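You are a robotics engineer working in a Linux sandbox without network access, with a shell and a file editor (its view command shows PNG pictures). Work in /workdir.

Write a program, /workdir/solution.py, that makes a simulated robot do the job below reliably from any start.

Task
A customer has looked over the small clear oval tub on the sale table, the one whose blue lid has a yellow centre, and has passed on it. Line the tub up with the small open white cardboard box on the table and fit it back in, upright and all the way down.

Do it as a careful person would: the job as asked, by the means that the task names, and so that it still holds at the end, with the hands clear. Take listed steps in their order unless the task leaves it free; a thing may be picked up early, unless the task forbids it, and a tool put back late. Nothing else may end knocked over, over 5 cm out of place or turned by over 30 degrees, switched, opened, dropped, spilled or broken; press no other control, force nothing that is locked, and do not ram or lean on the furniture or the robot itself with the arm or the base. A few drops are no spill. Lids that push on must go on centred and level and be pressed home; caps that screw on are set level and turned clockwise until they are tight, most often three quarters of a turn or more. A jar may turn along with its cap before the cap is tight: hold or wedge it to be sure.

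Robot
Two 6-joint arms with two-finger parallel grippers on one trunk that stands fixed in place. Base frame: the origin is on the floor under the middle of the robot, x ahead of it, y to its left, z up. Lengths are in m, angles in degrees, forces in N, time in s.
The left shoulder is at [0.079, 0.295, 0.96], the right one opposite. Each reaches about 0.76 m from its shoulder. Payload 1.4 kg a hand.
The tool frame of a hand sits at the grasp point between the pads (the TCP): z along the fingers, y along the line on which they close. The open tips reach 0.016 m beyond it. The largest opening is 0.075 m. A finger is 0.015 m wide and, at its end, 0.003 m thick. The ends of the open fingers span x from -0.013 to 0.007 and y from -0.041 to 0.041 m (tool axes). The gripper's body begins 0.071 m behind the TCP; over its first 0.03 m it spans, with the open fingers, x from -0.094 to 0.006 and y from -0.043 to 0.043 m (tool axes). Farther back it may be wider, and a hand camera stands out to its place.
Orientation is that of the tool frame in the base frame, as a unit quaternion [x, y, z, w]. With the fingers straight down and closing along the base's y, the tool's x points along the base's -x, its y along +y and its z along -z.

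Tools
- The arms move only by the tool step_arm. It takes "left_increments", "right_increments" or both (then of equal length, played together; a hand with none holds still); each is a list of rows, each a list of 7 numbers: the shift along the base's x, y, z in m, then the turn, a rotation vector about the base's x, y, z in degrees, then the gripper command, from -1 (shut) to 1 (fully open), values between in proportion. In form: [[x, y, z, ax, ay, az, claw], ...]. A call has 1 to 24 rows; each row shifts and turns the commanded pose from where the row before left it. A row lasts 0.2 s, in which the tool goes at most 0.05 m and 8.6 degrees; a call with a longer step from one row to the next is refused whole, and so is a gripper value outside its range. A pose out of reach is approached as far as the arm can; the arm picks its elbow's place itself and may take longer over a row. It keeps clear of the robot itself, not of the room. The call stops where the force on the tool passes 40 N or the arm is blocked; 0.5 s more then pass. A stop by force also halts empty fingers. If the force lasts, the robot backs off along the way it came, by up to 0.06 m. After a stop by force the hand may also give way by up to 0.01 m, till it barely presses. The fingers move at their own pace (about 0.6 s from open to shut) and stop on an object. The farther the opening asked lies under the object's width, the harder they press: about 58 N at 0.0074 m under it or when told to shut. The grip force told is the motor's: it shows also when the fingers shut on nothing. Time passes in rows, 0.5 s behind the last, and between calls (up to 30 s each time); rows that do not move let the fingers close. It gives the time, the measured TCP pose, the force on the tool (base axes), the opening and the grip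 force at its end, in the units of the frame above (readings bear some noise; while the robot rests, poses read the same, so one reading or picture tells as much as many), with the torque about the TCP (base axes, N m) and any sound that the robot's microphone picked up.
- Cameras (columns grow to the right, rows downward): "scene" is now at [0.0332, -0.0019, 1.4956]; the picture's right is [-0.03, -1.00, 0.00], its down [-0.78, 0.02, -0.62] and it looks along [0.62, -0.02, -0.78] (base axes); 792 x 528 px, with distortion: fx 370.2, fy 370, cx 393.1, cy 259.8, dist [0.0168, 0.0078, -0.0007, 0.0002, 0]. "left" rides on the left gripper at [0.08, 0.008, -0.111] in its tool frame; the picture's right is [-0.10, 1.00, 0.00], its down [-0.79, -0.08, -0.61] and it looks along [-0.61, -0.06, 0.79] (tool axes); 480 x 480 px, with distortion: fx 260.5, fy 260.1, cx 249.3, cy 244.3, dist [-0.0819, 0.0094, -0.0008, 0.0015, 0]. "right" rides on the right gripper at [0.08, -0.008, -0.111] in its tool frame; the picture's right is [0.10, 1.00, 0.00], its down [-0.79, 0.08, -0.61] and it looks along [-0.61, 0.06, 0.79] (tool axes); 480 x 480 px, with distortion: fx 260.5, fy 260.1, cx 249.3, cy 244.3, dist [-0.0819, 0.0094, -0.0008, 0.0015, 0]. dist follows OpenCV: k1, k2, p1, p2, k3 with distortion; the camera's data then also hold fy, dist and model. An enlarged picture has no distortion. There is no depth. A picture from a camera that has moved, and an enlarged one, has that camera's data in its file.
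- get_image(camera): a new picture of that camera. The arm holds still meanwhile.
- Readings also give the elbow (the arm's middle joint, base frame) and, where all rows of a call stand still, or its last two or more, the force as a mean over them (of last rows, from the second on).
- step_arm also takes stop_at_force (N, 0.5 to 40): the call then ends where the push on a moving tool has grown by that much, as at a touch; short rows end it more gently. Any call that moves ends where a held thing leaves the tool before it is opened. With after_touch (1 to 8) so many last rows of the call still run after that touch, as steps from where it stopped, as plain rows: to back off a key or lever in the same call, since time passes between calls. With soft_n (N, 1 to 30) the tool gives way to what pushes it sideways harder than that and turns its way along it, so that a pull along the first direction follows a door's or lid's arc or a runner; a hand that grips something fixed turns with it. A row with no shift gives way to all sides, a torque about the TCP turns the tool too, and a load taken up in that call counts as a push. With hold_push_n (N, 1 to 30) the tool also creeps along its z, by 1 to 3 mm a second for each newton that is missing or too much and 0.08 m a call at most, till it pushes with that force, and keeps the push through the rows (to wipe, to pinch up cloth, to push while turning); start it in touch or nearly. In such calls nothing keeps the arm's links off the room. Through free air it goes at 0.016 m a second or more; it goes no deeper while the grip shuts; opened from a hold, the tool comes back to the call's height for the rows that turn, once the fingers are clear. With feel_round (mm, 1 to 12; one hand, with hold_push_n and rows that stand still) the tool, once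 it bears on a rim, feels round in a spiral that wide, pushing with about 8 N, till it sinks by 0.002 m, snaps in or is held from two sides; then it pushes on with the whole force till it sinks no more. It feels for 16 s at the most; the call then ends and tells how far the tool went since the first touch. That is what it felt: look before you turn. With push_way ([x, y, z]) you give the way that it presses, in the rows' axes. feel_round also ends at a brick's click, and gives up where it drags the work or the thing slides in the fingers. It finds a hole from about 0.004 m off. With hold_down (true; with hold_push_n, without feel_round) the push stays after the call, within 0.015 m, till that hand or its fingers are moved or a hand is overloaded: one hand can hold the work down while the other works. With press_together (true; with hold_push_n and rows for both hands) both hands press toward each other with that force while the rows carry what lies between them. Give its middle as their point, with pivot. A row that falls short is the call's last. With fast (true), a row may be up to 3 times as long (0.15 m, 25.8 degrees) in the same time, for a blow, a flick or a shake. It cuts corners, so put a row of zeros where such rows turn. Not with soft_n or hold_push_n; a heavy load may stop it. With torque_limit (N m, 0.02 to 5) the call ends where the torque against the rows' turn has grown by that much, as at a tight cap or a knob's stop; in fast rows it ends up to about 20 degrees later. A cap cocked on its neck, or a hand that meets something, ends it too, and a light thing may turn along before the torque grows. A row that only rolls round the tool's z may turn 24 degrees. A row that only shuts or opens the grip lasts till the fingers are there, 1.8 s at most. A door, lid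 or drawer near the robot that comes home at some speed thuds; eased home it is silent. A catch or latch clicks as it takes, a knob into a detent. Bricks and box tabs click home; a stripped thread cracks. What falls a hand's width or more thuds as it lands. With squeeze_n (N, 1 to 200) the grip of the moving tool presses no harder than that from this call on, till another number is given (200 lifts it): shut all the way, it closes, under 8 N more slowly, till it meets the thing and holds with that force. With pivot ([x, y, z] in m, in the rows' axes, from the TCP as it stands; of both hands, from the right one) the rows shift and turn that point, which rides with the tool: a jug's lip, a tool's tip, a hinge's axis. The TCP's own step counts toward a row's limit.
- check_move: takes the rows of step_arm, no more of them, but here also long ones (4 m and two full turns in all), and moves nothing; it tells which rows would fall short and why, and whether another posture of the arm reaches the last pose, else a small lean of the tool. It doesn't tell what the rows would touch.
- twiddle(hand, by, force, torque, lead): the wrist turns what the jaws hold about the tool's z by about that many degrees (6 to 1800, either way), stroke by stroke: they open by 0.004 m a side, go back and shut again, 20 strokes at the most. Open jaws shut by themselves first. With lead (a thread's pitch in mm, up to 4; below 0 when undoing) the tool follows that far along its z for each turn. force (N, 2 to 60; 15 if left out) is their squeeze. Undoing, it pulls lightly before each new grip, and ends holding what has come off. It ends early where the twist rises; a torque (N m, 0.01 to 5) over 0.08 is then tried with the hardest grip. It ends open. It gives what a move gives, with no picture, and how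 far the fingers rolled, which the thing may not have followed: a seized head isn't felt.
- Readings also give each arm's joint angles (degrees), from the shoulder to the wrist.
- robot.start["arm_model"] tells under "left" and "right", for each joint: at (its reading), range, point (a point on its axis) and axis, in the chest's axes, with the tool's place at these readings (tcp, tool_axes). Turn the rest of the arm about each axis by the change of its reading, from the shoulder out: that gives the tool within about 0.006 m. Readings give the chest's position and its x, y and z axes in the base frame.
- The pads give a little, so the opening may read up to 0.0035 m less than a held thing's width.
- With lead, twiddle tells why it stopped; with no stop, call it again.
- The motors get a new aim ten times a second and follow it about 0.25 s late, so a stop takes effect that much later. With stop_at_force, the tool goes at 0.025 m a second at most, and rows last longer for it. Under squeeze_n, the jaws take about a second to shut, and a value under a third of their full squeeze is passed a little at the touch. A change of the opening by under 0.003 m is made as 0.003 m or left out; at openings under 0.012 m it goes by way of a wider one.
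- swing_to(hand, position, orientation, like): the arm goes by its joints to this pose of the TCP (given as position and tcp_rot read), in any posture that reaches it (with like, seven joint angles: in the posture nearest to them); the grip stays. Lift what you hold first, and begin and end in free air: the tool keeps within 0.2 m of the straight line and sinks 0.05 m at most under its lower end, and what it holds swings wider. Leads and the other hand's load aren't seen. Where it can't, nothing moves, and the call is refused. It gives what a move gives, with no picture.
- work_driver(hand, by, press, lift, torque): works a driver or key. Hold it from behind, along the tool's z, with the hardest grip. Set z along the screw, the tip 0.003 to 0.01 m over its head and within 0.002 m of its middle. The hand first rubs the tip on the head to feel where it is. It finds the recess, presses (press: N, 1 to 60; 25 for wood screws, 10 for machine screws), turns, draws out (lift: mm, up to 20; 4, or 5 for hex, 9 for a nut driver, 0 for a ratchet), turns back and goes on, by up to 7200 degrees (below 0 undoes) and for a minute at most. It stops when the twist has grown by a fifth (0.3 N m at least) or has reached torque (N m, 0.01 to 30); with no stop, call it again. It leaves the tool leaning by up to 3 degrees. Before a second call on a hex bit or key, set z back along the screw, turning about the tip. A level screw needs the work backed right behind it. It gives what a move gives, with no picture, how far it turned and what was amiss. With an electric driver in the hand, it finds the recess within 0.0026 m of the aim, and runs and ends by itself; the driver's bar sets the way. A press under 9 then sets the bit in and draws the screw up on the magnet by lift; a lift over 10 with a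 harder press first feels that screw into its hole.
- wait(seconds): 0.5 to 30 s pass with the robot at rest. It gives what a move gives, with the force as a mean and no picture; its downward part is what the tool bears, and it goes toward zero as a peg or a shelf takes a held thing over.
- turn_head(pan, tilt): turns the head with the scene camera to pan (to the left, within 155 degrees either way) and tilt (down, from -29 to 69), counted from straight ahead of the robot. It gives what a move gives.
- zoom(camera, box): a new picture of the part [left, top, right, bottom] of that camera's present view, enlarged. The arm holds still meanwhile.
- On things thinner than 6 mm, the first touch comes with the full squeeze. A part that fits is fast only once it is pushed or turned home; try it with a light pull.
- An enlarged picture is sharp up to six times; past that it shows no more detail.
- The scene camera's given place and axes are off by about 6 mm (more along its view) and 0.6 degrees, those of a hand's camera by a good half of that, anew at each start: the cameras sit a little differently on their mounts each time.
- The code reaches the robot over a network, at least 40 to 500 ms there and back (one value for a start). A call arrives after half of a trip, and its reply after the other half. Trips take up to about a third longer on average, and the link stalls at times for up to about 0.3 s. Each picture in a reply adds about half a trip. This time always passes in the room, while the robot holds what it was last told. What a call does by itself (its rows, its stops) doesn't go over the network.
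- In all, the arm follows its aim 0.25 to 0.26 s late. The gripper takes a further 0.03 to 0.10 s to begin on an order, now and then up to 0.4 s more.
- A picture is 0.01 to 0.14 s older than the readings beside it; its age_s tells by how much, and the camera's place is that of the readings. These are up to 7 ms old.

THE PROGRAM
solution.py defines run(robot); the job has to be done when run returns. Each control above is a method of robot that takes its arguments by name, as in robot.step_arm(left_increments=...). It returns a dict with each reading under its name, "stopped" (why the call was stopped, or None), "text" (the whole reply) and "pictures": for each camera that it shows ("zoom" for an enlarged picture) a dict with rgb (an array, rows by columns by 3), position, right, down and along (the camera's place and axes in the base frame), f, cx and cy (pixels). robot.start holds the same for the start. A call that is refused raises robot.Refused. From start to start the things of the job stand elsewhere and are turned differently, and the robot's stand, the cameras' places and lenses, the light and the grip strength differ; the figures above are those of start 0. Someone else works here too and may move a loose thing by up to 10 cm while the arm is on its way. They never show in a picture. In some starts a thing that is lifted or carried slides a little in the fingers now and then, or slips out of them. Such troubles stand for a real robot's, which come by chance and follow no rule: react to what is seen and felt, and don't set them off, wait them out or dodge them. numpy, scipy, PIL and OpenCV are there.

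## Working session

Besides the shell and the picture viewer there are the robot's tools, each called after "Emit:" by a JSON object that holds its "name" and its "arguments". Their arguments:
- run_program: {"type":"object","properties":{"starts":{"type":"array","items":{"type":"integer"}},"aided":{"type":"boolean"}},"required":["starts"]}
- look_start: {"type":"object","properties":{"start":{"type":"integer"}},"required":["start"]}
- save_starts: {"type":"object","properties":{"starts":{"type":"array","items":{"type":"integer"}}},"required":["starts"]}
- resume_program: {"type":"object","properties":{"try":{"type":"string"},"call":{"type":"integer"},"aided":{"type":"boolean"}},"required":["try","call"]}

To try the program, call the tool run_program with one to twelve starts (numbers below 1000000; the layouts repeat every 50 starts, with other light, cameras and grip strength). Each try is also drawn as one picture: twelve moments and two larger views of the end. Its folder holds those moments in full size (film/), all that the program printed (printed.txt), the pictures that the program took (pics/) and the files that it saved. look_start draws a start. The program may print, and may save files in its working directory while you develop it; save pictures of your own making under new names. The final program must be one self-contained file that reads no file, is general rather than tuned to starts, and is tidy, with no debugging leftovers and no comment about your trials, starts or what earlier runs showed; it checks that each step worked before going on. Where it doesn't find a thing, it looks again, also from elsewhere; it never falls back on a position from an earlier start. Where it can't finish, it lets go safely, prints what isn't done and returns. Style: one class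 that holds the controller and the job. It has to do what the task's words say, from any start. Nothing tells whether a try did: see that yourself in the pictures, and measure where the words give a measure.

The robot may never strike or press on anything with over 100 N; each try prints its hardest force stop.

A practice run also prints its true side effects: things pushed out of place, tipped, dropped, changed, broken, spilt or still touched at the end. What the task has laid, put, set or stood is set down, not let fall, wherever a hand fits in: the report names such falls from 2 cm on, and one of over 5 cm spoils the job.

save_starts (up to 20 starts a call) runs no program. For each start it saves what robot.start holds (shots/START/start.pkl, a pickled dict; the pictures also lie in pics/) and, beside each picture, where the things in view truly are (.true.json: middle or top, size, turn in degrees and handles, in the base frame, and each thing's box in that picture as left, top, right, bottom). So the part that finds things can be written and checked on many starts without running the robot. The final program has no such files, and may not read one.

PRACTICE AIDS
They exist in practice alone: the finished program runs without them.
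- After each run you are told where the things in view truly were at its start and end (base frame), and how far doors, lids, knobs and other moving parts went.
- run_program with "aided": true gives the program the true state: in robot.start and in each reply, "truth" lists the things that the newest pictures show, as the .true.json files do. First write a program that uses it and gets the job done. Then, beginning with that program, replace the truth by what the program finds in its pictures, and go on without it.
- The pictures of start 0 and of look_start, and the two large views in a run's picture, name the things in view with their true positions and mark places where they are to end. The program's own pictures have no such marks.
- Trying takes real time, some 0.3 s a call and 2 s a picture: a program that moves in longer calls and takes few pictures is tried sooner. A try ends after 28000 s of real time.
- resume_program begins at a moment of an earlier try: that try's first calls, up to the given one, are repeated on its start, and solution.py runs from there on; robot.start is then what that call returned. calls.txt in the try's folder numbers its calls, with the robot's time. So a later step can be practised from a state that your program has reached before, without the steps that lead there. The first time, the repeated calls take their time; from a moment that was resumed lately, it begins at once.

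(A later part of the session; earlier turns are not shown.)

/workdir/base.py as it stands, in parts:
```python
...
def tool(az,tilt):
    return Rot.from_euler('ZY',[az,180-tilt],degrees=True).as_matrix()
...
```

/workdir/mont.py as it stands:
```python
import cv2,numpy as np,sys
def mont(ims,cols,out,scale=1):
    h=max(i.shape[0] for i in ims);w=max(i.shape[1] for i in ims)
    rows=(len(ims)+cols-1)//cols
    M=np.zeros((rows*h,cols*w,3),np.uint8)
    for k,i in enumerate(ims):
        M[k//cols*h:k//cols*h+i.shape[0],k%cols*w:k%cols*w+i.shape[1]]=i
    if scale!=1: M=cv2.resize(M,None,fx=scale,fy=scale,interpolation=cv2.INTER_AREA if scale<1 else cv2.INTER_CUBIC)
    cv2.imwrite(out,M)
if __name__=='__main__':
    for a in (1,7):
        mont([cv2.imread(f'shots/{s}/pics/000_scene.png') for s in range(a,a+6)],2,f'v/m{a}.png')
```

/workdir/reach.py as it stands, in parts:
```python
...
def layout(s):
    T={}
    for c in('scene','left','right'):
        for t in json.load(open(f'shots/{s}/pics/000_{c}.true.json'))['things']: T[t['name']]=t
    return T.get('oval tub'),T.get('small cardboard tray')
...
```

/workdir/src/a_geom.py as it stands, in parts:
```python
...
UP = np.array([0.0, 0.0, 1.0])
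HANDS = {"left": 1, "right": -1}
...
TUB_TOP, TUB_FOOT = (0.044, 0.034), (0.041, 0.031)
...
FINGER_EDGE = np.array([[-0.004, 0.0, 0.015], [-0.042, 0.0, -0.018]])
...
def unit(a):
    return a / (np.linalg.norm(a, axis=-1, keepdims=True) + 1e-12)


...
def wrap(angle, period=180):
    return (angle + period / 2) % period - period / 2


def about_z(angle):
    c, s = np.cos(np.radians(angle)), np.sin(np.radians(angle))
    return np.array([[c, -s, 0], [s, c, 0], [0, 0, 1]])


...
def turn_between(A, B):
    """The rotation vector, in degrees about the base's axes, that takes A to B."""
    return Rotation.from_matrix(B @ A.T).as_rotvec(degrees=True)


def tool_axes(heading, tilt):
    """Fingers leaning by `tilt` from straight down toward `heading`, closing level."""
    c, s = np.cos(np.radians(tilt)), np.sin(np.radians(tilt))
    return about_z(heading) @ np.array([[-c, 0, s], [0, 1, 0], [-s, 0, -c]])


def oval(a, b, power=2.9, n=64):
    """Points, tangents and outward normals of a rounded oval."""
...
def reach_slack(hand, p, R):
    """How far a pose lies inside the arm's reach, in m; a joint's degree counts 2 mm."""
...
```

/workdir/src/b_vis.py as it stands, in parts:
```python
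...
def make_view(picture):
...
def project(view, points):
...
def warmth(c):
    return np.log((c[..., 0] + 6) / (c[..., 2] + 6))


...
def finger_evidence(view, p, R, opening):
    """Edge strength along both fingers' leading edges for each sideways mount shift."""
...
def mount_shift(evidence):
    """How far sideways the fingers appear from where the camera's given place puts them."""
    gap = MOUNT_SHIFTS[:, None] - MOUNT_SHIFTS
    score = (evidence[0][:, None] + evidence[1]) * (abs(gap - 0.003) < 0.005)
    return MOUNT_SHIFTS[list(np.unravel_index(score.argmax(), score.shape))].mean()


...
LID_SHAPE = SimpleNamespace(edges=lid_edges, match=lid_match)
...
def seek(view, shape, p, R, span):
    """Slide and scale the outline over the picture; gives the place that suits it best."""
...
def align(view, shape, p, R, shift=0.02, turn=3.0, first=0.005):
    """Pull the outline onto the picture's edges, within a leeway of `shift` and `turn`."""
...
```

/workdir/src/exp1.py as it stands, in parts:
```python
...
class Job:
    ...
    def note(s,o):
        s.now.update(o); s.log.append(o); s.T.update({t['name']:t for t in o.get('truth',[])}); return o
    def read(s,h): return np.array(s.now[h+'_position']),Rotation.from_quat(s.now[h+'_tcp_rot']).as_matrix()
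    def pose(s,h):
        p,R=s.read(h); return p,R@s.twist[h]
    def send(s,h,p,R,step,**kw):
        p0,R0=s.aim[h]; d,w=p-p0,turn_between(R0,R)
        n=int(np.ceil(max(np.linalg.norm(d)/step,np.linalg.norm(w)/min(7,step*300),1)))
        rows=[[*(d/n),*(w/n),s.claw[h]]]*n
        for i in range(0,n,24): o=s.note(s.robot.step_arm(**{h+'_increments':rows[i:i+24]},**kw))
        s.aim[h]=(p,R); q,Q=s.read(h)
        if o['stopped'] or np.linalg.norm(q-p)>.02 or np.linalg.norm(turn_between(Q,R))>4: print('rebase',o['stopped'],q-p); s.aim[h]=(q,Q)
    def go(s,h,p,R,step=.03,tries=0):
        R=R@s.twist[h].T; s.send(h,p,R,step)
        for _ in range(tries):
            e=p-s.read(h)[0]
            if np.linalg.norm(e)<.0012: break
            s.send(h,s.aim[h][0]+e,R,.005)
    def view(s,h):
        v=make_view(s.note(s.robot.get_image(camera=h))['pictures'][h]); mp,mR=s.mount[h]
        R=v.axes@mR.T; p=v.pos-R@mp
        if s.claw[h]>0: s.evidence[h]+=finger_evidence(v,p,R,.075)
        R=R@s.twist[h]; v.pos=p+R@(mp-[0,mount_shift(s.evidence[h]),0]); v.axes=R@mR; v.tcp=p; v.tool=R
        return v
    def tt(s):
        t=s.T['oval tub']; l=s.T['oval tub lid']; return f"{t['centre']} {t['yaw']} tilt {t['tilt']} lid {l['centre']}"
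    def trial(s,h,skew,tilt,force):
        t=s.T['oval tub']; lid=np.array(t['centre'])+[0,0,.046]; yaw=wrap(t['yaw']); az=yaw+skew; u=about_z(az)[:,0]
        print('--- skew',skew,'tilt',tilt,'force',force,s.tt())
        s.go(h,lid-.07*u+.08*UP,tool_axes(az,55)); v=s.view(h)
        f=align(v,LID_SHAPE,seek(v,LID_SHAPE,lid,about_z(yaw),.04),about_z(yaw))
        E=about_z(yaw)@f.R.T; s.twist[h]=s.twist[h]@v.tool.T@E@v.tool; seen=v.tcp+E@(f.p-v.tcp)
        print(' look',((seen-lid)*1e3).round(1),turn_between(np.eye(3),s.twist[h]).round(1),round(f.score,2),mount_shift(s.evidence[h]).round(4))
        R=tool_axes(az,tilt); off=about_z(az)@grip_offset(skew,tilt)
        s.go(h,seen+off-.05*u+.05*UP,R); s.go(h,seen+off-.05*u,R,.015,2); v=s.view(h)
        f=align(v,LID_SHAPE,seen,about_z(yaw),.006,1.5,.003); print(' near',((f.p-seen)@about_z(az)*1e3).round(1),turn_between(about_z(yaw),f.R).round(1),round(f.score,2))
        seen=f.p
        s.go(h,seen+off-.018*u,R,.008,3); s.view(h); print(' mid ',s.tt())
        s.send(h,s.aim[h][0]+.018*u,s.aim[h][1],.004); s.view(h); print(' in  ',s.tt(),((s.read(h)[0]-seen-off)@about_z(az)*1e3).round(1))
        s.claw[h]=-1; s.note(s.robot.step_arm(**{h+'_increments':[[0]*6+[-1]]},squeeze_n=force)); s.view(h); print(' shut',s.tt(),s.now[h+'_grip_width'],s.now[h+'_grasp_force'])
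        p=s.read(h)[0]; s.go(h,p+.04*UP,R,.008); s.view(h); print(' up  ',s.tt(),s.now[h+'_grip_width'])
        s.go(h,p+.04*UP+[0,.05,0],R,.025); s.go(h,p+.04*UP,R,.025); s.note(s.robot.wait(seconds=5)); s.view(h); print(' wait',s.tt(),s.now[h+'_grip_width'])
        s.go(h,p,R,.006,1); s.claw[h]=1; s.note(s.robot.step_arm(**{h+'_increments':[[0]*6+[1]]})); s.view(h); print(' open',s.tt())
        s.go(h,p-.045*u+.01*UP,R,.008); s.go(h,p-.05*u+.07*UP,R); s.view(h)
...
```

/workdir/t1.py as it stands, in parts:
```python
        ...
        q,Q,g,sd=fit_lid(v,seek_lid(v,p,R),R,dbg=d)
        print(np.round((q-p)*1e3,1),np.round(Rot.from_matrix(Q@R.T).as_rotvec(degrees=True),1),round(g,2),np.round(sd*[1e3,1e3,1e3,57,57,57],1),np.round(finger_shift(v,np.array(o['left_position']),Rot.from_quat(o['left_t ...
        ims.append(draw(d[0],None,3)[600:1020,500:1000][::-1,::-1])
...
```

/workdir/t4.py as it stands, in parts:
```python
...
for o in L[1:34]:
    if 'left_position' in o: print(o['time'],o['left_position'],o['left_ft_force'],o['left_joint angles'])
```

View /workdir/v/a.png

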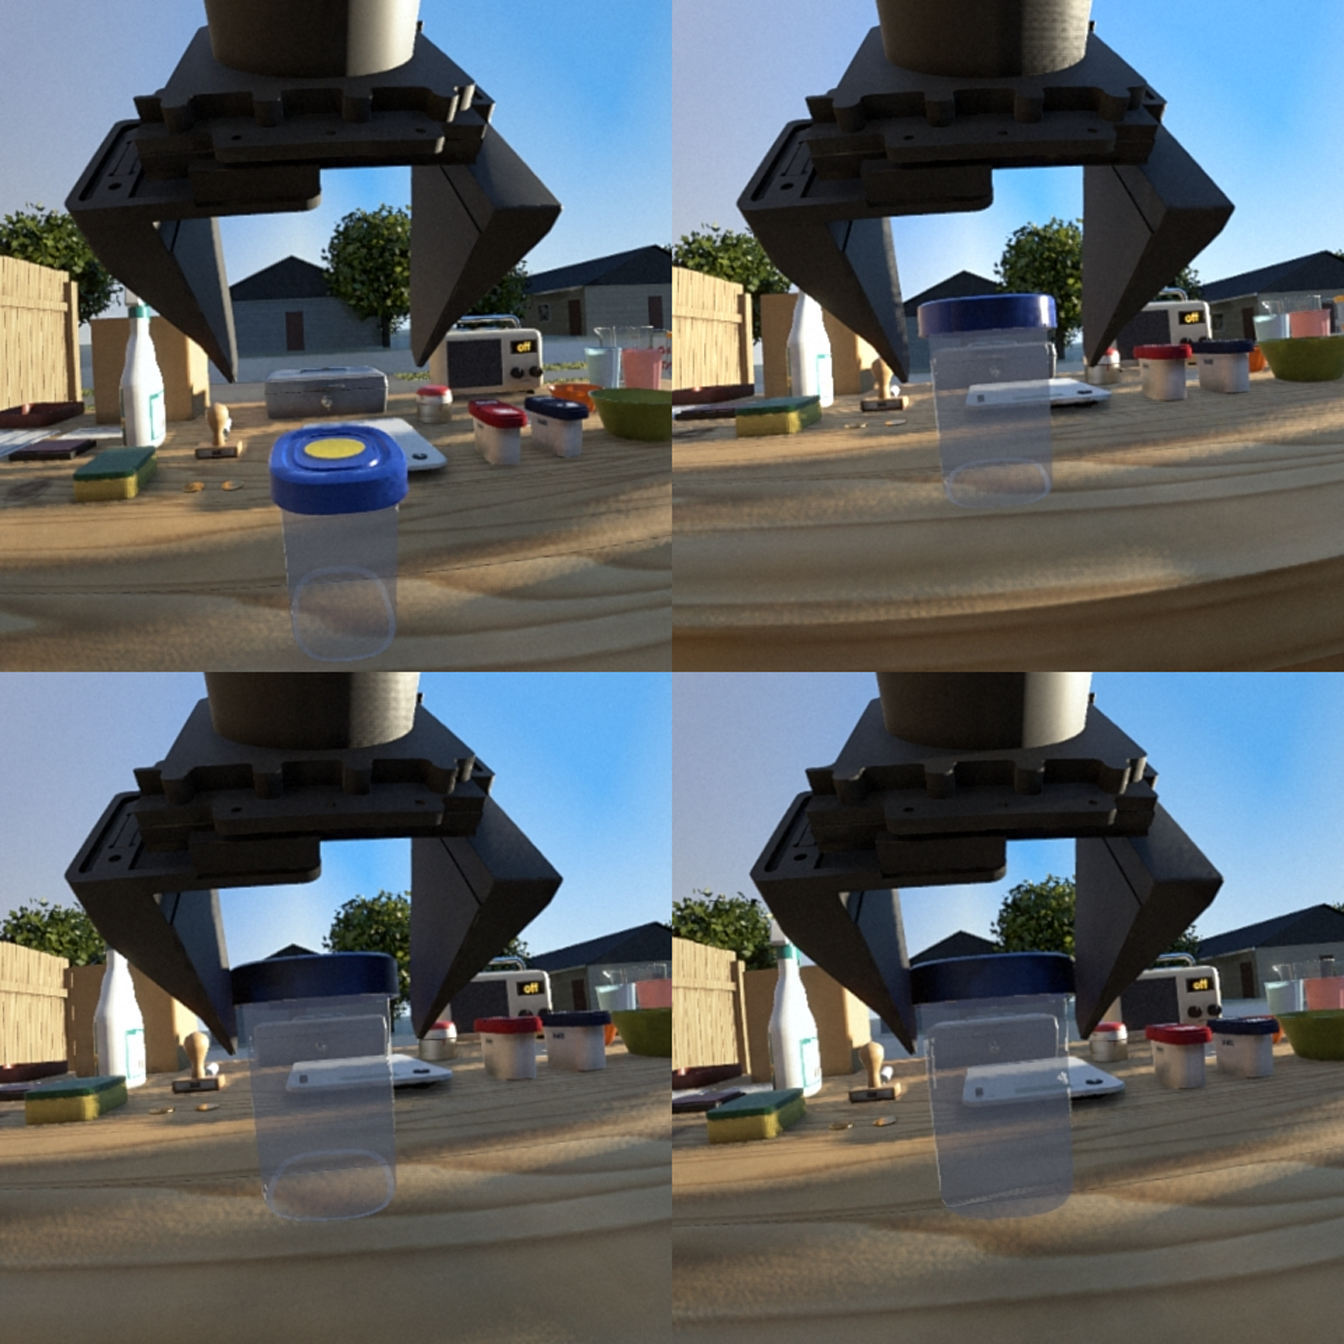

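```bash
cd /workdir; python - <<'E'
s=open('src/exp1.py').read()
s=s[:s.index("    def trial")]
s=s.replace("if s.claw[h]>0: s.evidence[h]+=finger_evidence(v,p,R,.075)","if s.claw[h]>-1: s.evidence[h]+=finger_evidence(v,p,R,s.now[h+'_grip_width'])")
s=s.replace("np.linalg.norm(q-p)>.02","np.linalg.norm(q-p)>.04")
s+='''
    def trial(s,h,side,naz,phi,along,force,dz=0,push=.004):
        t=s.T['oval tub']; lid=np.array(t['centre'])+[0,0,.046]; yaw=wrap(t['yaw']); n=about_z(naz)[:,0]
        az=naz+side*phi; z=about_z(az)[:,0]; y=side*UP; R=np.c_[np.cross(y,z),y,z]
        ring=oval(*TUB_TOP,n=360)[0]@about_z(yaw).T; touch=ring[np.argmin(ring@n)]
        e=FINGER_EDGE[0]+along*unit(FINGER_EDGE[1]-FINGER_EDGE[0]) if phi else np.array([.001,0,.0155])
        off=touch-R@e+dz*UP
        print('--- side',side,'naz',naz,'phi',phi,'force',force,'dz',dz,s.tt(),'slack',reach_slack(h,lid+off,R))
        s.claw[h]=-.1
        s.go(h,s.read(h)[0]*[1,1,0]+UP,s.pose(h)[1])
        s.go(h,lid+off-.04*n+.09*UP,R); v=s.view(h)
        f=align(v,LID_SHAPE,seek(v,LID_SHAPE,lid,about_z(yaw),.04),about_z(yaw),turn=6)
        E=about_z(yaw)@f.R.T; s.twist[h]=s.twist[h]@v.tool.T@E@v.tool; seen=v.tcp+E@(f.p-v.tcp)
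        print(' look',((seen-lid)*1e3).round(1),turn_between(np.eye(3),s.twist[h]).round(1),round(f.score,2),mount_shift(s.evidence[h]).round(4),s.now[h+'_joint angles'])
        s.go(h,seen+off-.025*n+.05*UP,R); v=s.view(h)
        f=align(v,LID_SHAPE,seen,about_z(yaw),.006,1.5,.003); print(' half',((f.p-seen)@about_z(naz)*1e3).round(1),turn_between(about_z(yaw),f.R).round(1),round(f.score,2))
        seen=f.p
        s.go(h,seen+off-.02*n,R,.015,2); v=s.view(h)
        f=align(v,LID_SHAPE,seen,about_z(yaw),.004,1.5,.003); print(' near',((f.p-seen)@about_z(naz)*1e3).round(1),turn_between(about_z(yaw),f.R).round(1),round(f.score,2))
        seen[2]=f.p[2]
        s.go(h,seen+off-.012*n,R,.008,3)
        s.send(h,s.aim[h][0]+(.012+push)*n,s.aim[h][1],.004); s.view(h); print(' in  ',s.tt(),((s.read(h)[0]-seen-off)@about_z(naz)*1e3).round(1))
        s.claw[h]=-1; s.note(s.robot.step_arm(**{h+'_increments':[[0]*6+[-1]]},squeeze_n=force)); s.view(h); print(' shut',s.tt(),s.now[h+'_grip_width'],s.now[h+'_grasp_force'])
        p=s.read(h)[0]; s.go(h,p+.03*UP,R,.008,1); s.view(h); print(' up  ',s.tt(),s.now[h+'_grip_width'])
        s.go(h,p+.03*UP+[0,.05,0],R,.025); s.go(h,p+.03*UP,R,.025); s.note(s.robot.wait(seconds=20)); s.view(h); print(' wait',s.tt(),s.now[h+'_grip_width'])
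        s.go(h,p,R,.006,2); s.claw[h]=0; s.note(s.robot.step_arm(**{h+'_increments':[[0]*6+[0]]})); s.view(h); print(' open',s.tt())
        s.go(h,p-.04*n,R,.008); s.go(h,p-.05*n+.07*UP,R); s.view(h)
        if s.T['oval tub']['tilt']>20: raise SystemError
def run(robot):
    sys.stdout=open('out.txt','w',buffering=1)
    j=Job(robot); j.go('right',np.array([.27,-.38,1.02]),tool_axes(0,0))
    try:
        for a in [(1,-90,41,.02,30),(1,-45,41,.02,30),(1,0,0,0,30),(1,-90,41,.02,15),(1,-70,41,.02,58),(-1,0,41,.02,30)]: j.trial('left',*a)
    except SystemError: pass
    finally: pickle.dump(j.log,open('log.pkl','wb'))
'''
open('src/exp2.py','w').write(s)
E
cat src/a_geom.py src/b_vis.py src/exp2.py > solution.py
```

```text
(no output)
```

Emit:
{"name": "run_program", "arguments": {"starts": [19], "aided": true}}

```text
start 19: the program ran to its end; ended at 506 s after 216 calls; force stops 0; side effects: none; picture: runs/009_start19/film.png
truly, at the start (base frame, m): oval tub middle [0.61, 0.145, 0.85], turned 180.0 degrees; small cardboard tray middle [0.56, -0.238, 0.827], turned -102.0 degrees; oval tub lid middle [0.61, 0.145, 0.896], turned 180.0 degrees
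truly, at the end (base frame, m): oval tub middle [0.617, 0.132, 0.85], turned 175.0 degrees; white box top [0.56, -0.238, 0.804], turned -102.0 degrees; oval tub lid middle [0.617, 0.132, 0.896], turned 175.0 degrees; scale power switch middle [0.814, 0.152, 0.822], slid to 0.0 (shut 0.0, open 0.008); coin middle [0.81, 0.25, 0.801], turned 180.0 degrees; coin middle [0.81, 0.295, 0.801], turned -110.0 degrees; kitchen scale tare button middle [0.814, 0.03, 0.819], slid to -0.0 (shut 0.0, open 0.002); sponge middle [0.83, 0.39, 0.816]; rubber stamp middle [0.92, 0.29, 0.839], turned -90.0 degrees; kitchen scale middle [0.9, 0.085, 0.809], turned -90.0 degrees; pepper-labeled shaker flap middle [0.816, -0.078, 0.865], turned to -0.0 degrees (shut 0.0, open 120.0); pepper-labeled shaker middle [0.84, -0.08, 0.83], turned 175.0 degrees; pepper-labeled shaker top middle [0.84, -0.08, 0.858], turned 175.0 degrees; marker cap middle [0.989, 0.301, 0.81], turned -82.0 degrees; small cardboard tray middle [0.56, -0.238, 0.827], turned -102.0 degrees; spray bottle middle [1.0, 0.43, 0.935], turned -170.0 degrees
truly, parts that move: pepper-labeled shaker flap turns from 0 (shut) to 120 (open) degrees: -0 at the start, -0 to -0 on the way, -0 at the end; scale power switch slides from 0 (shut) to 8 (open) mm: 0 at the start, 0 to 0 on the way, 0 at the end; kitchen scale tare button slides from 0 (shut) to 2 (open) mm: -0 at the start, -0 to -0 on the way, -0 at the end; salt-labeled shaker flap turns from 0 (shut) to 120 (open) degrees: -0 at the start, -0 to -0 on the way, -0 at the end
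```

```bash
cd /workdir; cat runs/009_start19/out.txt; python -c "
import cv2
from mont import mont
import glob
fs=sorted(glob.glob('runs/009_start19/pics/*left.png'))[1:]
print(len(fs))
ims=[cv2.rotate(cv2.imread(f),cv2.ROTATE_90_COUNTERCLOCKWISE) for f in fs[:9]]
mont(ims,3,'v/a.png',1)
"
```

```text
--- side 1 naz -90 phi 41 force 30 dz 0 [0.61, 0.145, 0.85] 180.0 tilt 0 lid [0.61, 0.145, 0.896] slack 0.02484541706238909
 look [-1.4 -9.4 10. ] [-0.1 -1.  -5.3] 0.41 -0.0006 [-3.8, 35.6, 0.0, 115.2, -60.3, 37.5, -89.9]
 half [-3.5 -2.3  2.1] [ 0.4 -0.   0.4] 0.3
 near [ 1.6  1.6 -1.2] [-0.4 -0.5  0.2] 0.79
 in   [0.611, 0.141, 0.85] 176.0 tilt 0 lid [0.611, 0.141, 0.896] [ 3.6 -0.3  1.4]
 shut [0.611, 0.141, 0.851] 175.0 tilt 1 lid [0.611, 0.14, 0.897] 0.0154 26.6
 up   [0.609, 0.141, 0.88] 175.0 tilt 1 lid [0.609, 0.14, 0.926] 0.0154
 wait [0.609, 0.141, 0.879] 175.0 tilt 1 lid [0.609, 0.14, 0.925] 0.0154
 open [0.609, 0.14, 0.85] 173.0 tilt 0 lid [0.609, 0.14, 0.896]
--- side 1 naz -45 phi 41 force 30 dz 0 [0.609, 0.14, 0.85] 173.0 tilt 0 lid [0.609, 0.14, 0.896] slack 0.007368592323651228
 look [-8.7  2.  18.2] [-0.7  0.5 -3.3] 0.43 -0.0005 [20.7, 26.0, 0.0, 136.7, -72.1, 107.5, -95.0]
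 half [ 3.4  0.4 -2.7] [ 0.2 -0.6 -0.3] 0.32
 near [ 0.9  0.2 -1.8] [-1.2 -2.1 -0.2] 0.82
 in   [0.609, 0.14, 0.85] 173.0 tilt 0 lid [0.609, 0.14, 0.896] [ 2.6 -0.2  4.6]
 shut [0.606, 0.143, 0.853] 173.0 tilt 4 lid [0.609, 0.14, 0.898] 0.0154 26.6
 up   [0.605, 0.143, 0.881] 173.0 tilt 6 lid [0.608, 0.14, 0.927] 0.0154
 wait [0.605, 0.142, 0.884] 173.0 tilt 5 lid [0.607, 0.139, 0.93] 0.0154
 open [0.607, 0.142, 0.85] 174.0 tilt 0 lid [0.607, 0.142, 0.896]
--- side 1 naz 0 phi 0 force 30 dz 0 [0.607, 0.142, 0.85] 174.0 tilt 0 lid [0.607, 0.142, 0.896] slack 0.010528763689851417
 look [-3.6 -1.7 10.8] [ 0.1  0.3 -1.5] 1.0 -0.0007 [36.2, 25.1, 0.0, 135.3, -69.3, 125.4, -92.9]
 half [ 0.2  1.6 -0.6] [-0.4 -0.7  0. ] 1.0
 near [-1.6 -0.6  0. ] [-0.5 -1.   0.3] 0.62
 in   [0.615, 0.142, 0.85] 173.0 tilt 0 lid [0.615, 0.142, 0.896] [3.9 0.5 4.1]
 shut [0.614, 0.142, 0.852] 173.0 tilt 3 lid [0.616, 0.142, 0.897] 0.0154 26.0
 up   [0.613, 0.143, 0.879] 173.0 tilt 4 lid [0.616, 0.142, 0.925] 0.0154
 wait [0.613, 0.145, 0.882] 173.0 tilt 3 lid [0.615, 0.144, 0.928] 0.0154
 open [0.617, 0.145, 0.85] 175.0 tilt 0 lid [0.617, 0.145, 0.896]
--- side 1 naz -90 phi 41 force 15 dz 0 [0.617, 0.145, 0.85] 175.0 tilt 0 lid [0.617, 0.145, 0.896] slack 0.023321625912431216
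 look [-4.9 -9.8 10.1] [ 0.2 -2.2 -5.9] 0.47 -0.0006 [-4.1, 35.5, 0.0, 116.6, -62.6, 36.8, -91.5]
 half [-5.6 -2.   2.5] [0.3 0.3 0.2] 0.38
 near [ 2.4  2.7 -2.3] [0.6 0.6 0. ] 0.75
 in   [0.616, 0.142, 0.85] 175.0 tilt 0 lid [0.616, 0.142, 0.896] [ 3.8 -0.9 -1.1]
 shut [0.617, 0.141, 0.85] 174.0 tilt 1 lid [0.616, 0.141, 0.896] 0.0157 15.2
 up   [0.615, 0.141, 0.88] 174.0 tilt 1 lid [0.616, 0.14, 0.926] 0.0157
 wait [0.614, 0.141, 0.88] 174.0 tilt 0 lid [0.614, 0.14, 0.926] 0.0157
 open [0.614, 0.14, 0.85] 174.0 tilt 0 lid [0.614, 0.14, 0.896]
--- side 1 naz -70 phi 41 force 58 dz 0 [0.614, 0.14, 0.85] 174.0 tilt 0 lid [0.614, 0.14, 0.896] slack 0.00770528409767519
 look [-3.1 -6.3 11.7] [ 1.4 -1.7 -3.7] 0.45 -0.0006 [5.8, 29.3, 0.0, 132.6, -71.5, 68.9, -95.5]
 half [ 2.9 -0.2 -1.5] [-0.5 -0.5  0. ] 0.39
 near [-2.6 -0.6  0.7] [-0.3  0.4  0.1] 0.73
 in   [0.618, 0.133, 0.85] 175.0 tilt 0 lid [0.618, 0.133, 0.896] [3.5 1.  2. ]
 shut [0.618, 0.133, 0.85] 176.0 tilt 0 lid [0.617, 0.133, 0.896] 0.015 57.4
 up   [0.616, 0.133, 0.878] 176.0 tilt 1 lid [0.617, 0.133, 0.924] 0.015
 wait [0.614, 0.132, 0.879] 175.0 tilt 0 lid [0.614, 0.132, 0.925] 0.015
 open [0.617, 0.132, 0.85] 175.0 tilt 0 lid [0.617, 0.132, 0.896]
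--- side -1 naz 0 phi 41 force 30 dz 0 [0.617, 0.132, 0.85] 175.0 tilt 0 lid [0.617, 0.132, 0.896] slack 0.01872099198163204
rebase None [0.04955567 0.09356002 0.0139    ]
 look [-9.4 -8.8 10.5] [ 0.2 -3.3 -4.8] 0.34 -0.0006 [7.8, 33.6, 0.0, 134.3, -84.1, 69.2, -117.2]
rebase None [0.04391615 0.10234067 0.04327509]
 half [-0.4  0.6  0.3] [ 0.2  0.1 -0. ] 0.34
rebase None [0.03758498 0.10113372 0.08944781]
rebase None [0.04128498 0.09683372 0.09704781]
rebase None [0.04688498 0.09533372 0.10054781]
 near [ 3.2 -0.9 -2.8] [-0.4  0.2 -0.2] 0.44
rebase None [0.06958498 0.09753372 0.12321458]
rebase None [0.10698498 0.10333372 0.02721458]
rebase None [0.11118498 0.10193372 0.00371458]
rebase None [0.11158498 0.10193372 0.00361458]
 in   [0.617, 0.132, 0.85] 175.0 tilt 0 lid [0.617, 0.132, 0.896] [ 99.6 101.9   3.6]
 shut [0.617, 0.132, 0.85] 175.0 tilt 0 lid [0.617, 0.132, 0.896] 0.0 37.1
rebase None [ 0.      0.0001 -0.0304]
rebase None [ 1.00e-04  0.00e+00 -3.07e-02]
 up   [0.617, 0.132, 0.85] 175.0 tilt 0 lid [0.617, 0.132, 0.896] 0.0
rebase None [ 1.00e-04 -5.00e-02 -3.07e-02]
rebase None [ 1.00e-04  0.00e+00 -3.07e-02]
 wait [0.617, 0.132, 0.85] 175.0 tilt 0 lid [0.617, 0.132, 0.896] 0.0
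rebase None [ 0.0002  0.     -0.0008]
 open [0.617, 0.132, 0.85] 175.0 tilt 0 lid [0.617, 0.132, 0.896]
rebase None [ 0.0392 -0.0003  0.0019]
rebase None [ 0.0492 -0.0003 -0.0681]
54
```

View /workdir/v/a.png

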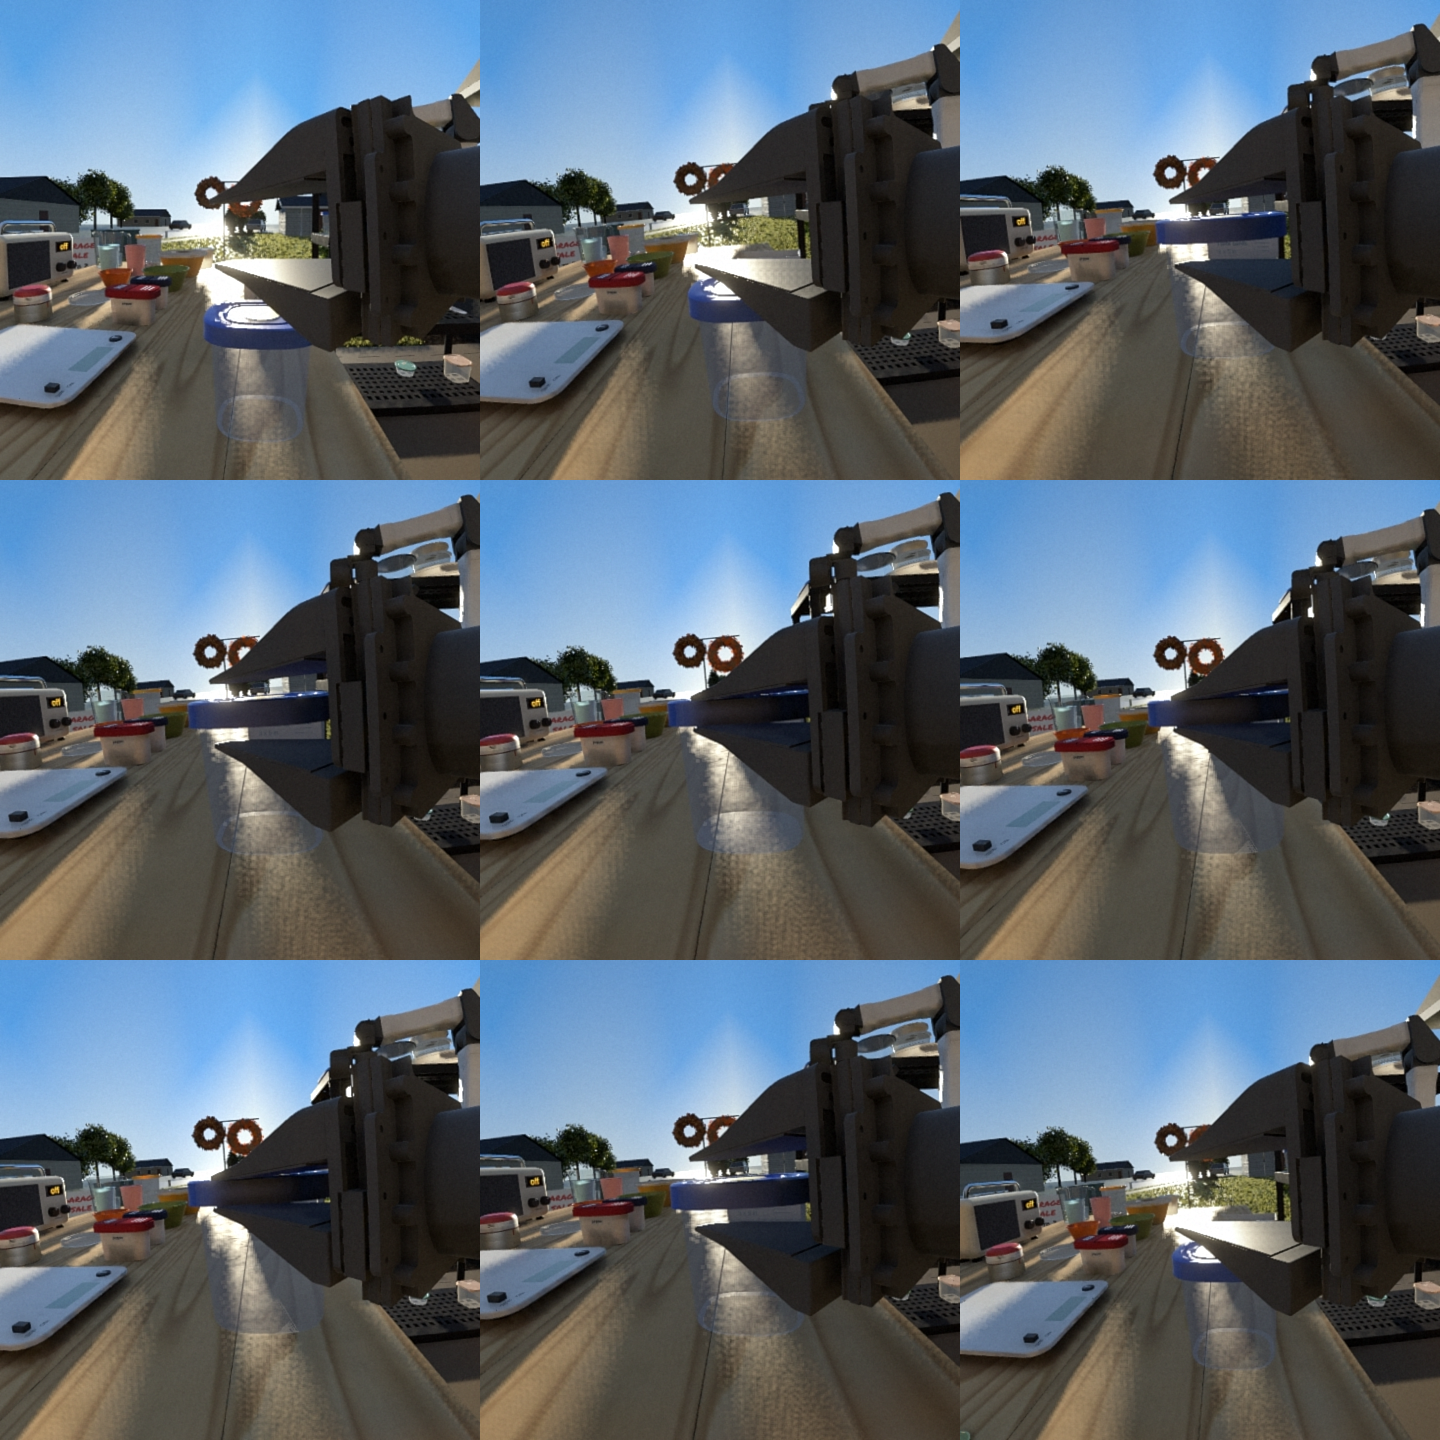

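```bash
cd /workdir; cat > t5.py <<'E'
exec(open('src/a_geom.py').read())
from reach import layout
import pickle
d=pickle.load(open('shots/0/start.pkl','rb'))
print([j['range'] for j in d['arm_model']['left']['joints']] if 'joints' in d['arm_model']['left'] else d['arm_model']['left'])
def hand(lid,yaw,side,az,phi=41,along=.02):
    naz=yaw+az; n=about_z(naz)[:,0]; z=about_z(naz+side*phi)[:,0]; y=side*UP; R=np.c_[np.cross(y,z),y,z]
    ring=RING@about_z(yaw).T; touch=ring[np.argmin(ring@n)]
    e=FINGER_EDGE[0]+along*unit(FINGER_EDGE[1]-FINGER_EDGE[0]) if phi else np.array([.001,0,.0155])
    return lid+touch-R@e,R,n
RING=oval(*TUB_TOP,n=180)[0]
def sl(h,lid,yaw,side,az,phi):
    p,R,n=hand(lid,yaw,side,az,phi)
    return min(reach_slack(h,p+d,R) for d in (0,-.02*n,.07*UP))
for s in range(30):
    t,b=layout(s)
    if b is None: continue
    lp=np.r_[t['centre'][:2],.896]; bp=np.r_[b['centre'][:2],.9]; out=[]
    for h in HANDS:
      for phis in((41,),(0,)):
        A={(side,az,phi):sl(h,lp,t['yaw'],side,az,phi) for side in(1,-1) for az in range(0,360,10) for phi in phis}
        B={(side,az,phi):sl(h,bp,b['yaw']+90,side,az,phi) for side in(1,-1) for az in range(0,360,10) for phi in phis}
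        best=max((min(A[k],max(B[k],B[(k[0],(k[1]+180)%360,k[2])])),k) for k in A)
        out.append(f"{h[0]}{phis[0]:2d} {max(A.values())*1e3:4.0f} {max(B.values())*1e3:4.0f} both {best[0]*1e3:4.0f}")
    print(f"{s:2d}",lp[:2],bp[:2],' | '.join(out))
E
python t5.py
```

```text
{'at': [15.32, 12.2, 0.0, 87.52, 80.12, 90.01, 15.27], 'range': [[-148.0, 173.0], [-88.0, 118.0], [0.0, 0.0], [2.0, 175.0], [-88.0, 88.0], [2.0, 178.0], [-118.0, 118.0]], 'point': [[0.06, 0.3, -0.0409], [0.0793, 0.2947, 0.0], [0.0793, 0.2947, 0.0], [0.1331, 0.2799, 0.258], [0.3758, 0.2135, 0.2758], [0.4141, 0.203, 0.2019], [0.376, 0.2134, 0.1665]], 'axis': [[0.0, 0.0, -1.0], [0.2642, 0.9645, 0.0], [0.0, 0.0, 0.0], [0.2642, 0.9645, 0.0], [0.2642, 0.9645, 0.0], [0.9645, -0.2642, 0.0027], [-0.0026, 0.0005, 1.0]], 'slides': [False, False, False, False, False, False, False], 'tcp': [0.3324, 0.2134, 0.0354], 'tool_axes': [[-1.0, 0.001, -0.0026], [0.001, 1.0, -0.0005], [0.0026, -0.0005, -1.0]]}
 0 [0.662 0.168] [ 0.6   -0.012] l41   53   55 both   51 | l 0   49   56 both   45 | r41   41   51 both   27 | r 0   56   50 both   30
 1 [0.608 0.202] [0.559 0.005] l41   34   42 both   11 | l 0   37   42 both    3 | r41   56   37 both   37 | r 0   56   47 both   45
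 2 [0.676 0.228] [0.613 0.054] l41   56   46 both   26 | l 0   53   49 both   16 | r41   -6   56 both   -8 | r 0   17   56 both   17
 3 [0.538 0.176] [ 0.535 -0.034] l41   20   42 both   15 | l 0   20   39 both    5 | r41   56   37 both   28 | r 0   56   33 both   29
 4 [0.669 0.065] [ 0.594 -0.11 ] l41   56   56 both   56 | l 0   56   56 both   43 | r41   56   35 both   34 | r 0   56   36 both   36
 5 [0.635 0.224] [ 0.581 -0.208] l41   41   56 both   41 | l 0   39   56 both   39 | r41   32   29 both   23 | r 0   56   26 both   26
 6 [0.618 0.157] [0.59  0.001] l41   44   52 both   19 | l 0   40   50 both   12 | r41   56   52 both   52 | r 0   56   50 both   47
 7 [0.508 0.266] [ 0.526 -0.023] l41    8   35 both    8 | l 0   10   36 both   -2 | r41   56   31 both   23 | r 0   56   31 both   30
 8 [0.588 0.094] [ 0.609 -0.193] l41   38   56 both   34 | l 0   35   56 both   35 | r41   56   36 both   29 | r 0   56   37 both   37
 9 [0.682 0.056] [ 0.544 -0.098] l41   56   52 both   52 | l 0   56   48 both   45 | r41   56   23 both   19 | r 0   56   29 both   15
10 [0.527 0.172] [ 0.565 -0.101] l41   15   56 both   14 | l 0   22   56 both   17 | r41   56   32 both   23 | r 0   56   34 both   28
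11 [0.614 0.106] [ 0.584 -0.148] l41   38   56 both   38 | l 0   45   56 both   39 | r41   56   31 both   28 | r 0   56   37 both   29
12 [0.644 0.056] [ 0.643 -0.207] l41   52   37 both   31 | l 0   54   56 both   33 | r41   56   44 both   42 | r 0   56   42 both   41
13 [0.553 0.162] [ 0.561 -0.078] l41   24   55 both   18 | l 0   24   54 both   11 | r41   56   34 both   34 | r 0   56   28 both   28
14 [0.723 0.11 ] [ 0.556 -0.104] l41   56   56 both   51 | l 0   56   56 both   43 | r41   30   28 both   24 | r 0   55   36 both   25
15 [0.527 0.069] [ 0.621 -0.214] l41   27   46 both   23 | l 0   25   56 both   25 | r41   49   39 both   16 | r 0   40   37 both    7
16 [0.618 0.199] [ 0.525 -0.208] l41   38   56 both   33 | l 0   37   56 both   32 | r41   56   16 both   -8 | r 0   56   15 both   -3
17 [0.493 0.139] [ 0.593 -0.019] l41    8   47 both    2 | l 0   12   50 both   11 | r41   51   45 both   28 | r 0   52   51 both   20
19 [0.61  0.145] [ 0.56  -0.238] l41   40   56 both   30 | l 0   38   56 both   38 | r41   56   26 both   26 | r 0   56   18 both   17
20 [0.539 0.231] [ 0.588 -0.123] l41   17   56 both    8 | l 0   16   56 both   16 | r41   56   34 both   34 | r 0   56   36 both   34
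21 [0.5   0.092] [ 0.652 -0.161] l41   13   56 both   13 | l 0   18   56 both   12 | r41   45   50 both   22 | r 0   41   50 both   17
22 [0.72 0.03] [ 0.639 -0.134] l41   56   56 both   47 | l 0   56   56 both   56 | r41   56   43 both   42 | r 0   56   48 both   48
23 [0.548 0.213] [0.639 0.025] l41   22   56 both   17 | l 0   21   54 both   21 | r41   56   56 both   56 | r 0   56   56 both   51
24 [0.516 0.013] [ 0.611 -0.182] l41   33   56 both   21 | l 0   27   56 both   15 | r41   34   36 both   31 | r 0   34   42 both   28
25 [0.546 0.26 ] [ 0.61  -0.168] l41   17   56 both   17 | l 0   21   56 both   21 | r41   56   36 both   34 | r 0   56   35 both   33
26 [ 0.655 -0.052] [ 0.503 -0.136] l41   56   54 both   46 | l 0   56   53 both   36 | r41   55   15 both    6 | r 0   56   17 both   17
27 [ 0.614 -0.052] [ 0.527 -0.183] l41   56   56 both   54 | l 0   56   56 both   54 | r41   45   14 both   14 | r 0   45   15 both   15
28 [0.554 0.2  ] [ 0.55 -0.06] l41   20   48 both   19 | l 0   23   49 both    7 | r41   56   35 both   23 | r 0   56   34 both   34
29 [0.526 0.208] [0.642 0.016] l41   18   56 both   18 | l 0   15   56 both   15 | r41   56   56 both   53 | r 0   56   56 both   51
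```

```bash
cd /workdir; cat > t6.py <<'E'
exec(open('src/a_geom.py').read()+open('src/b_vis.py').read())
import pickle
from mont import mont
L=pickle.load(open('runs/009_start19/log.pkl','rb'))
st={};ims=[];k=0
for o in L:
    st.update(o)
    if 'left' in o.get('pictures',{}):
        k+=1
        if k not in(1,2,7,20): continue
        v=make_view(o['pictures']['left']); p=np.array(st['left_position']);R=Rotation.from_quat(st['left_tcp_rot']).as_matrix(); w=st['left_grip_width']/2
        im=(255*(o['pictures']['left']['rgb'][...,::-1]/255.)**.55).astype(np.uint8); im=cv2.resize(im,None,fx=2,fy=2,interpolation=cv2.INTER_CUBIC)
        for s in(1,-1):
            P=np.array([[.006,w,.016],[-.004,w,.016],[.006,w+.003,.016],[-.042,w,-.018],[-.02,w+.029,-.05],[-.02,w,-.06],[-.08,w,-.052],[-.08,w+.029,-.06]])*[1,s,1]
            for i,u in enumerate(project(v,P@R.T+p)):
                cv2.circle(im,tuple((u*2+.5).astype(int)),3,(0,0,255) if s>0 else (0,255,0),-1); cv2.putText(im,str(i),tuple((u*2+4).astype(int)),0,.5,(0,255,255))
        ims.append(im[180:,100:860])
mont(ims,2,'v/a.png')
E
python t6.py
```

```text
(no output)
```

View /workdir/v/a.png

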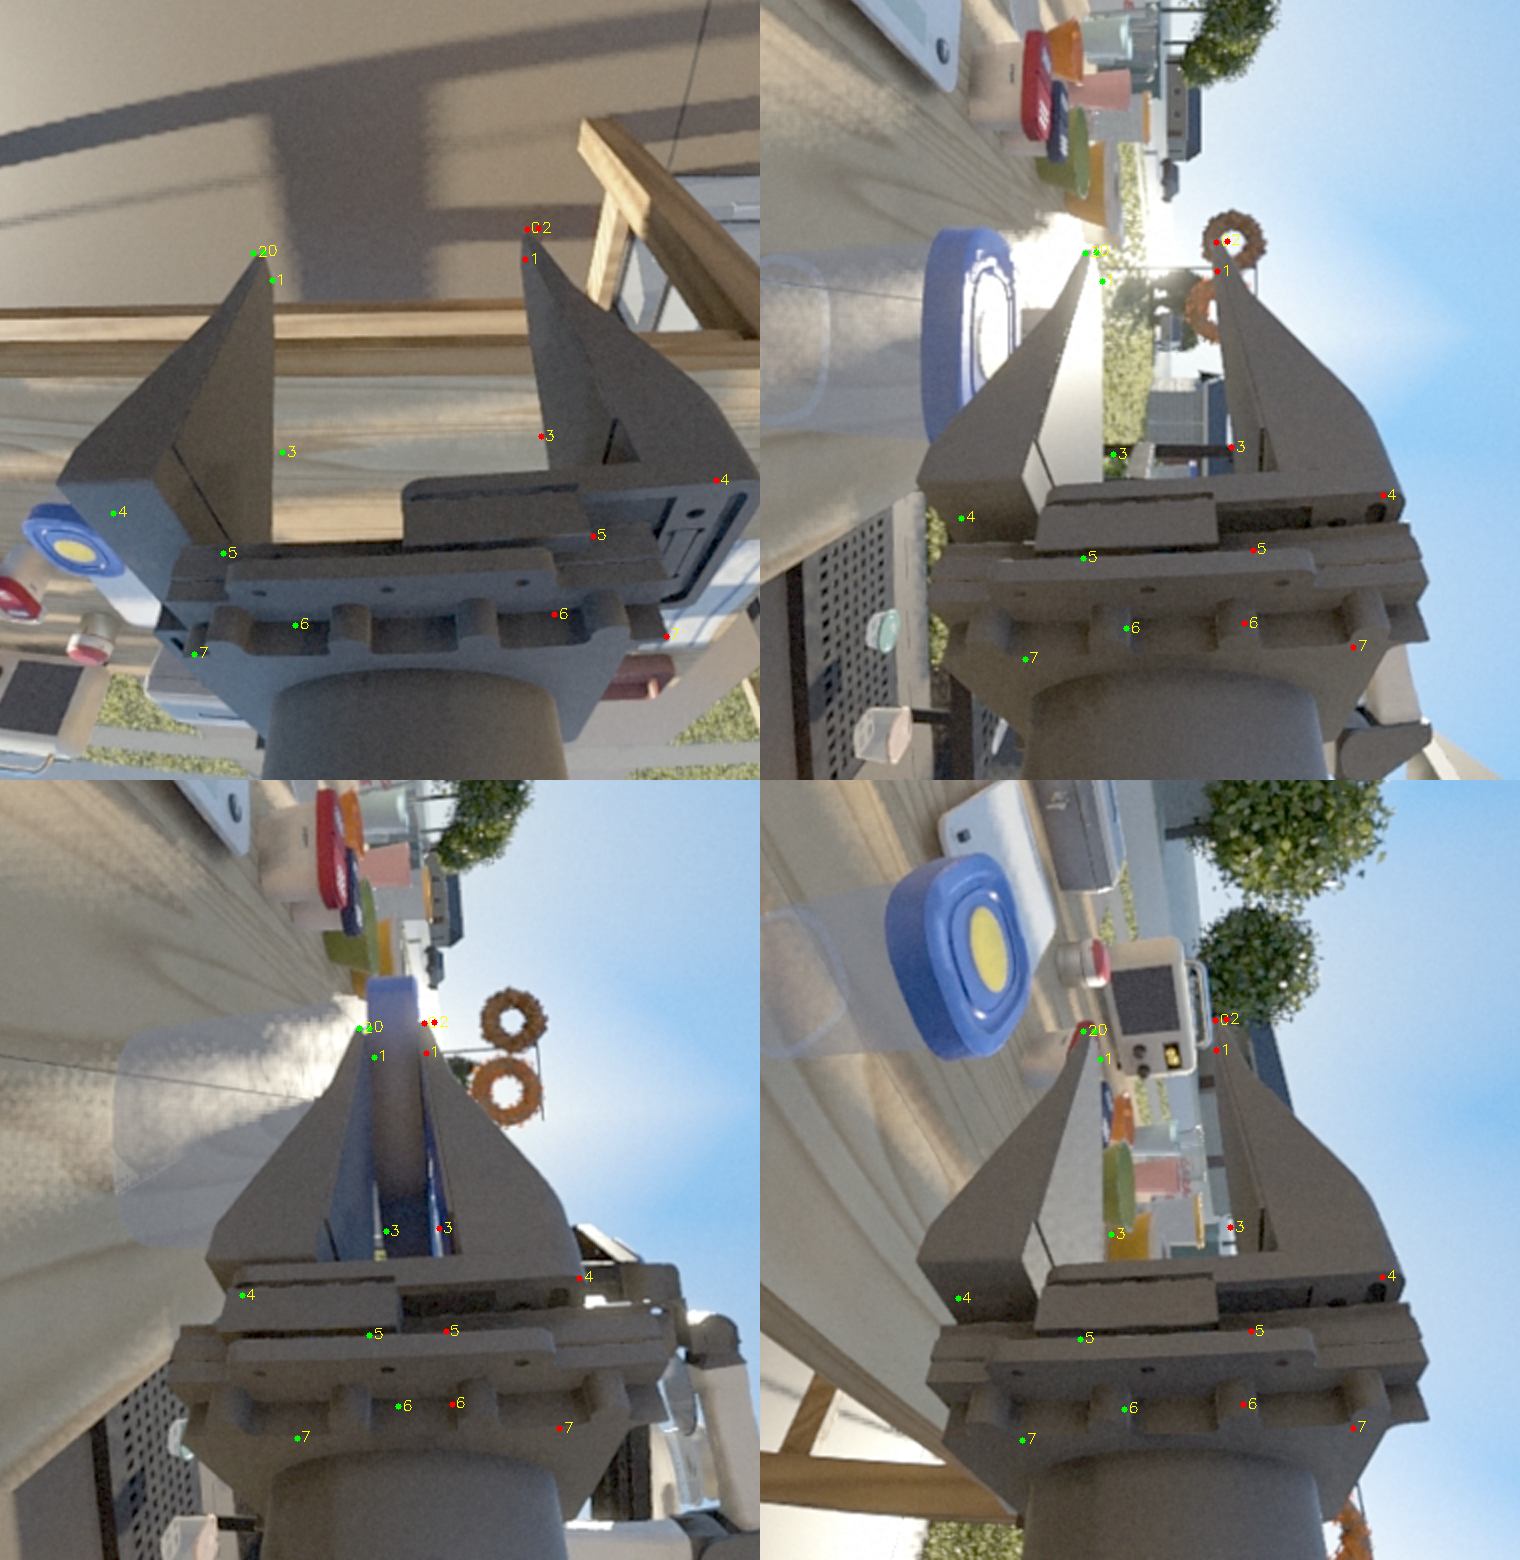

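```bash
cd /workdir; cat > t7.py <<'E'
exec(open('src/a_geom.py').read()+open('src/b_vis.py').read())
import pickle,glob
from mont import mont
ims=[]
for d in sorted(glob.glob('runs/007*')):
    im=cv2.imread(d+'/pics/010_zoom.png'); ims.append(cv2.resize(im,None,fx=.66,fy=.66,interpolation=cv2.INTER_AREA))
    w=warmth(cv2.GaussianBlur(im[...,::-1].astype(np.float32),(0,0),1.5))
    ims.append(cv2.resize(cv2.applyColorMap(np.clip((w+.2)*200,0,255).astype(np.uint8),cv2.COLORMAP_TURBO),None,fx=.66,fy=.66,interpolation=cv2.INTER_AREA))
mont(ims,4,'v/a.png',.9)
E
python t7.py
```

```text
[ WARN:0@0.207] global loadsave.cpp:275 findDecoder imread_('runs/007_start10/pics/010_zoom.png'): can't open/read file: check file path/integrity
Traceback (most recent call last):
  File "/workdir/t7.py", line 6, in <module>
    im=cv2.imread(d+'/pics/010_zoom.png'); ims.append(cv2.resize(im,None,fx=.66,fy=.66,interpolation=cv2.INTER_AREA))
                                                      ~~~~~~~~~~^^^^^^^^^^^^^^^^^^^^^^^^^^^^^^^^^^^^^^^^^^^^^^^^^^^^
cv2.error: OpenCV(4.12.0) /io/opencv/modules/imgproc/src/resize.cpp:4208: error: (-215:Assertion failed) !ssize.empty() in function 'resize'
```

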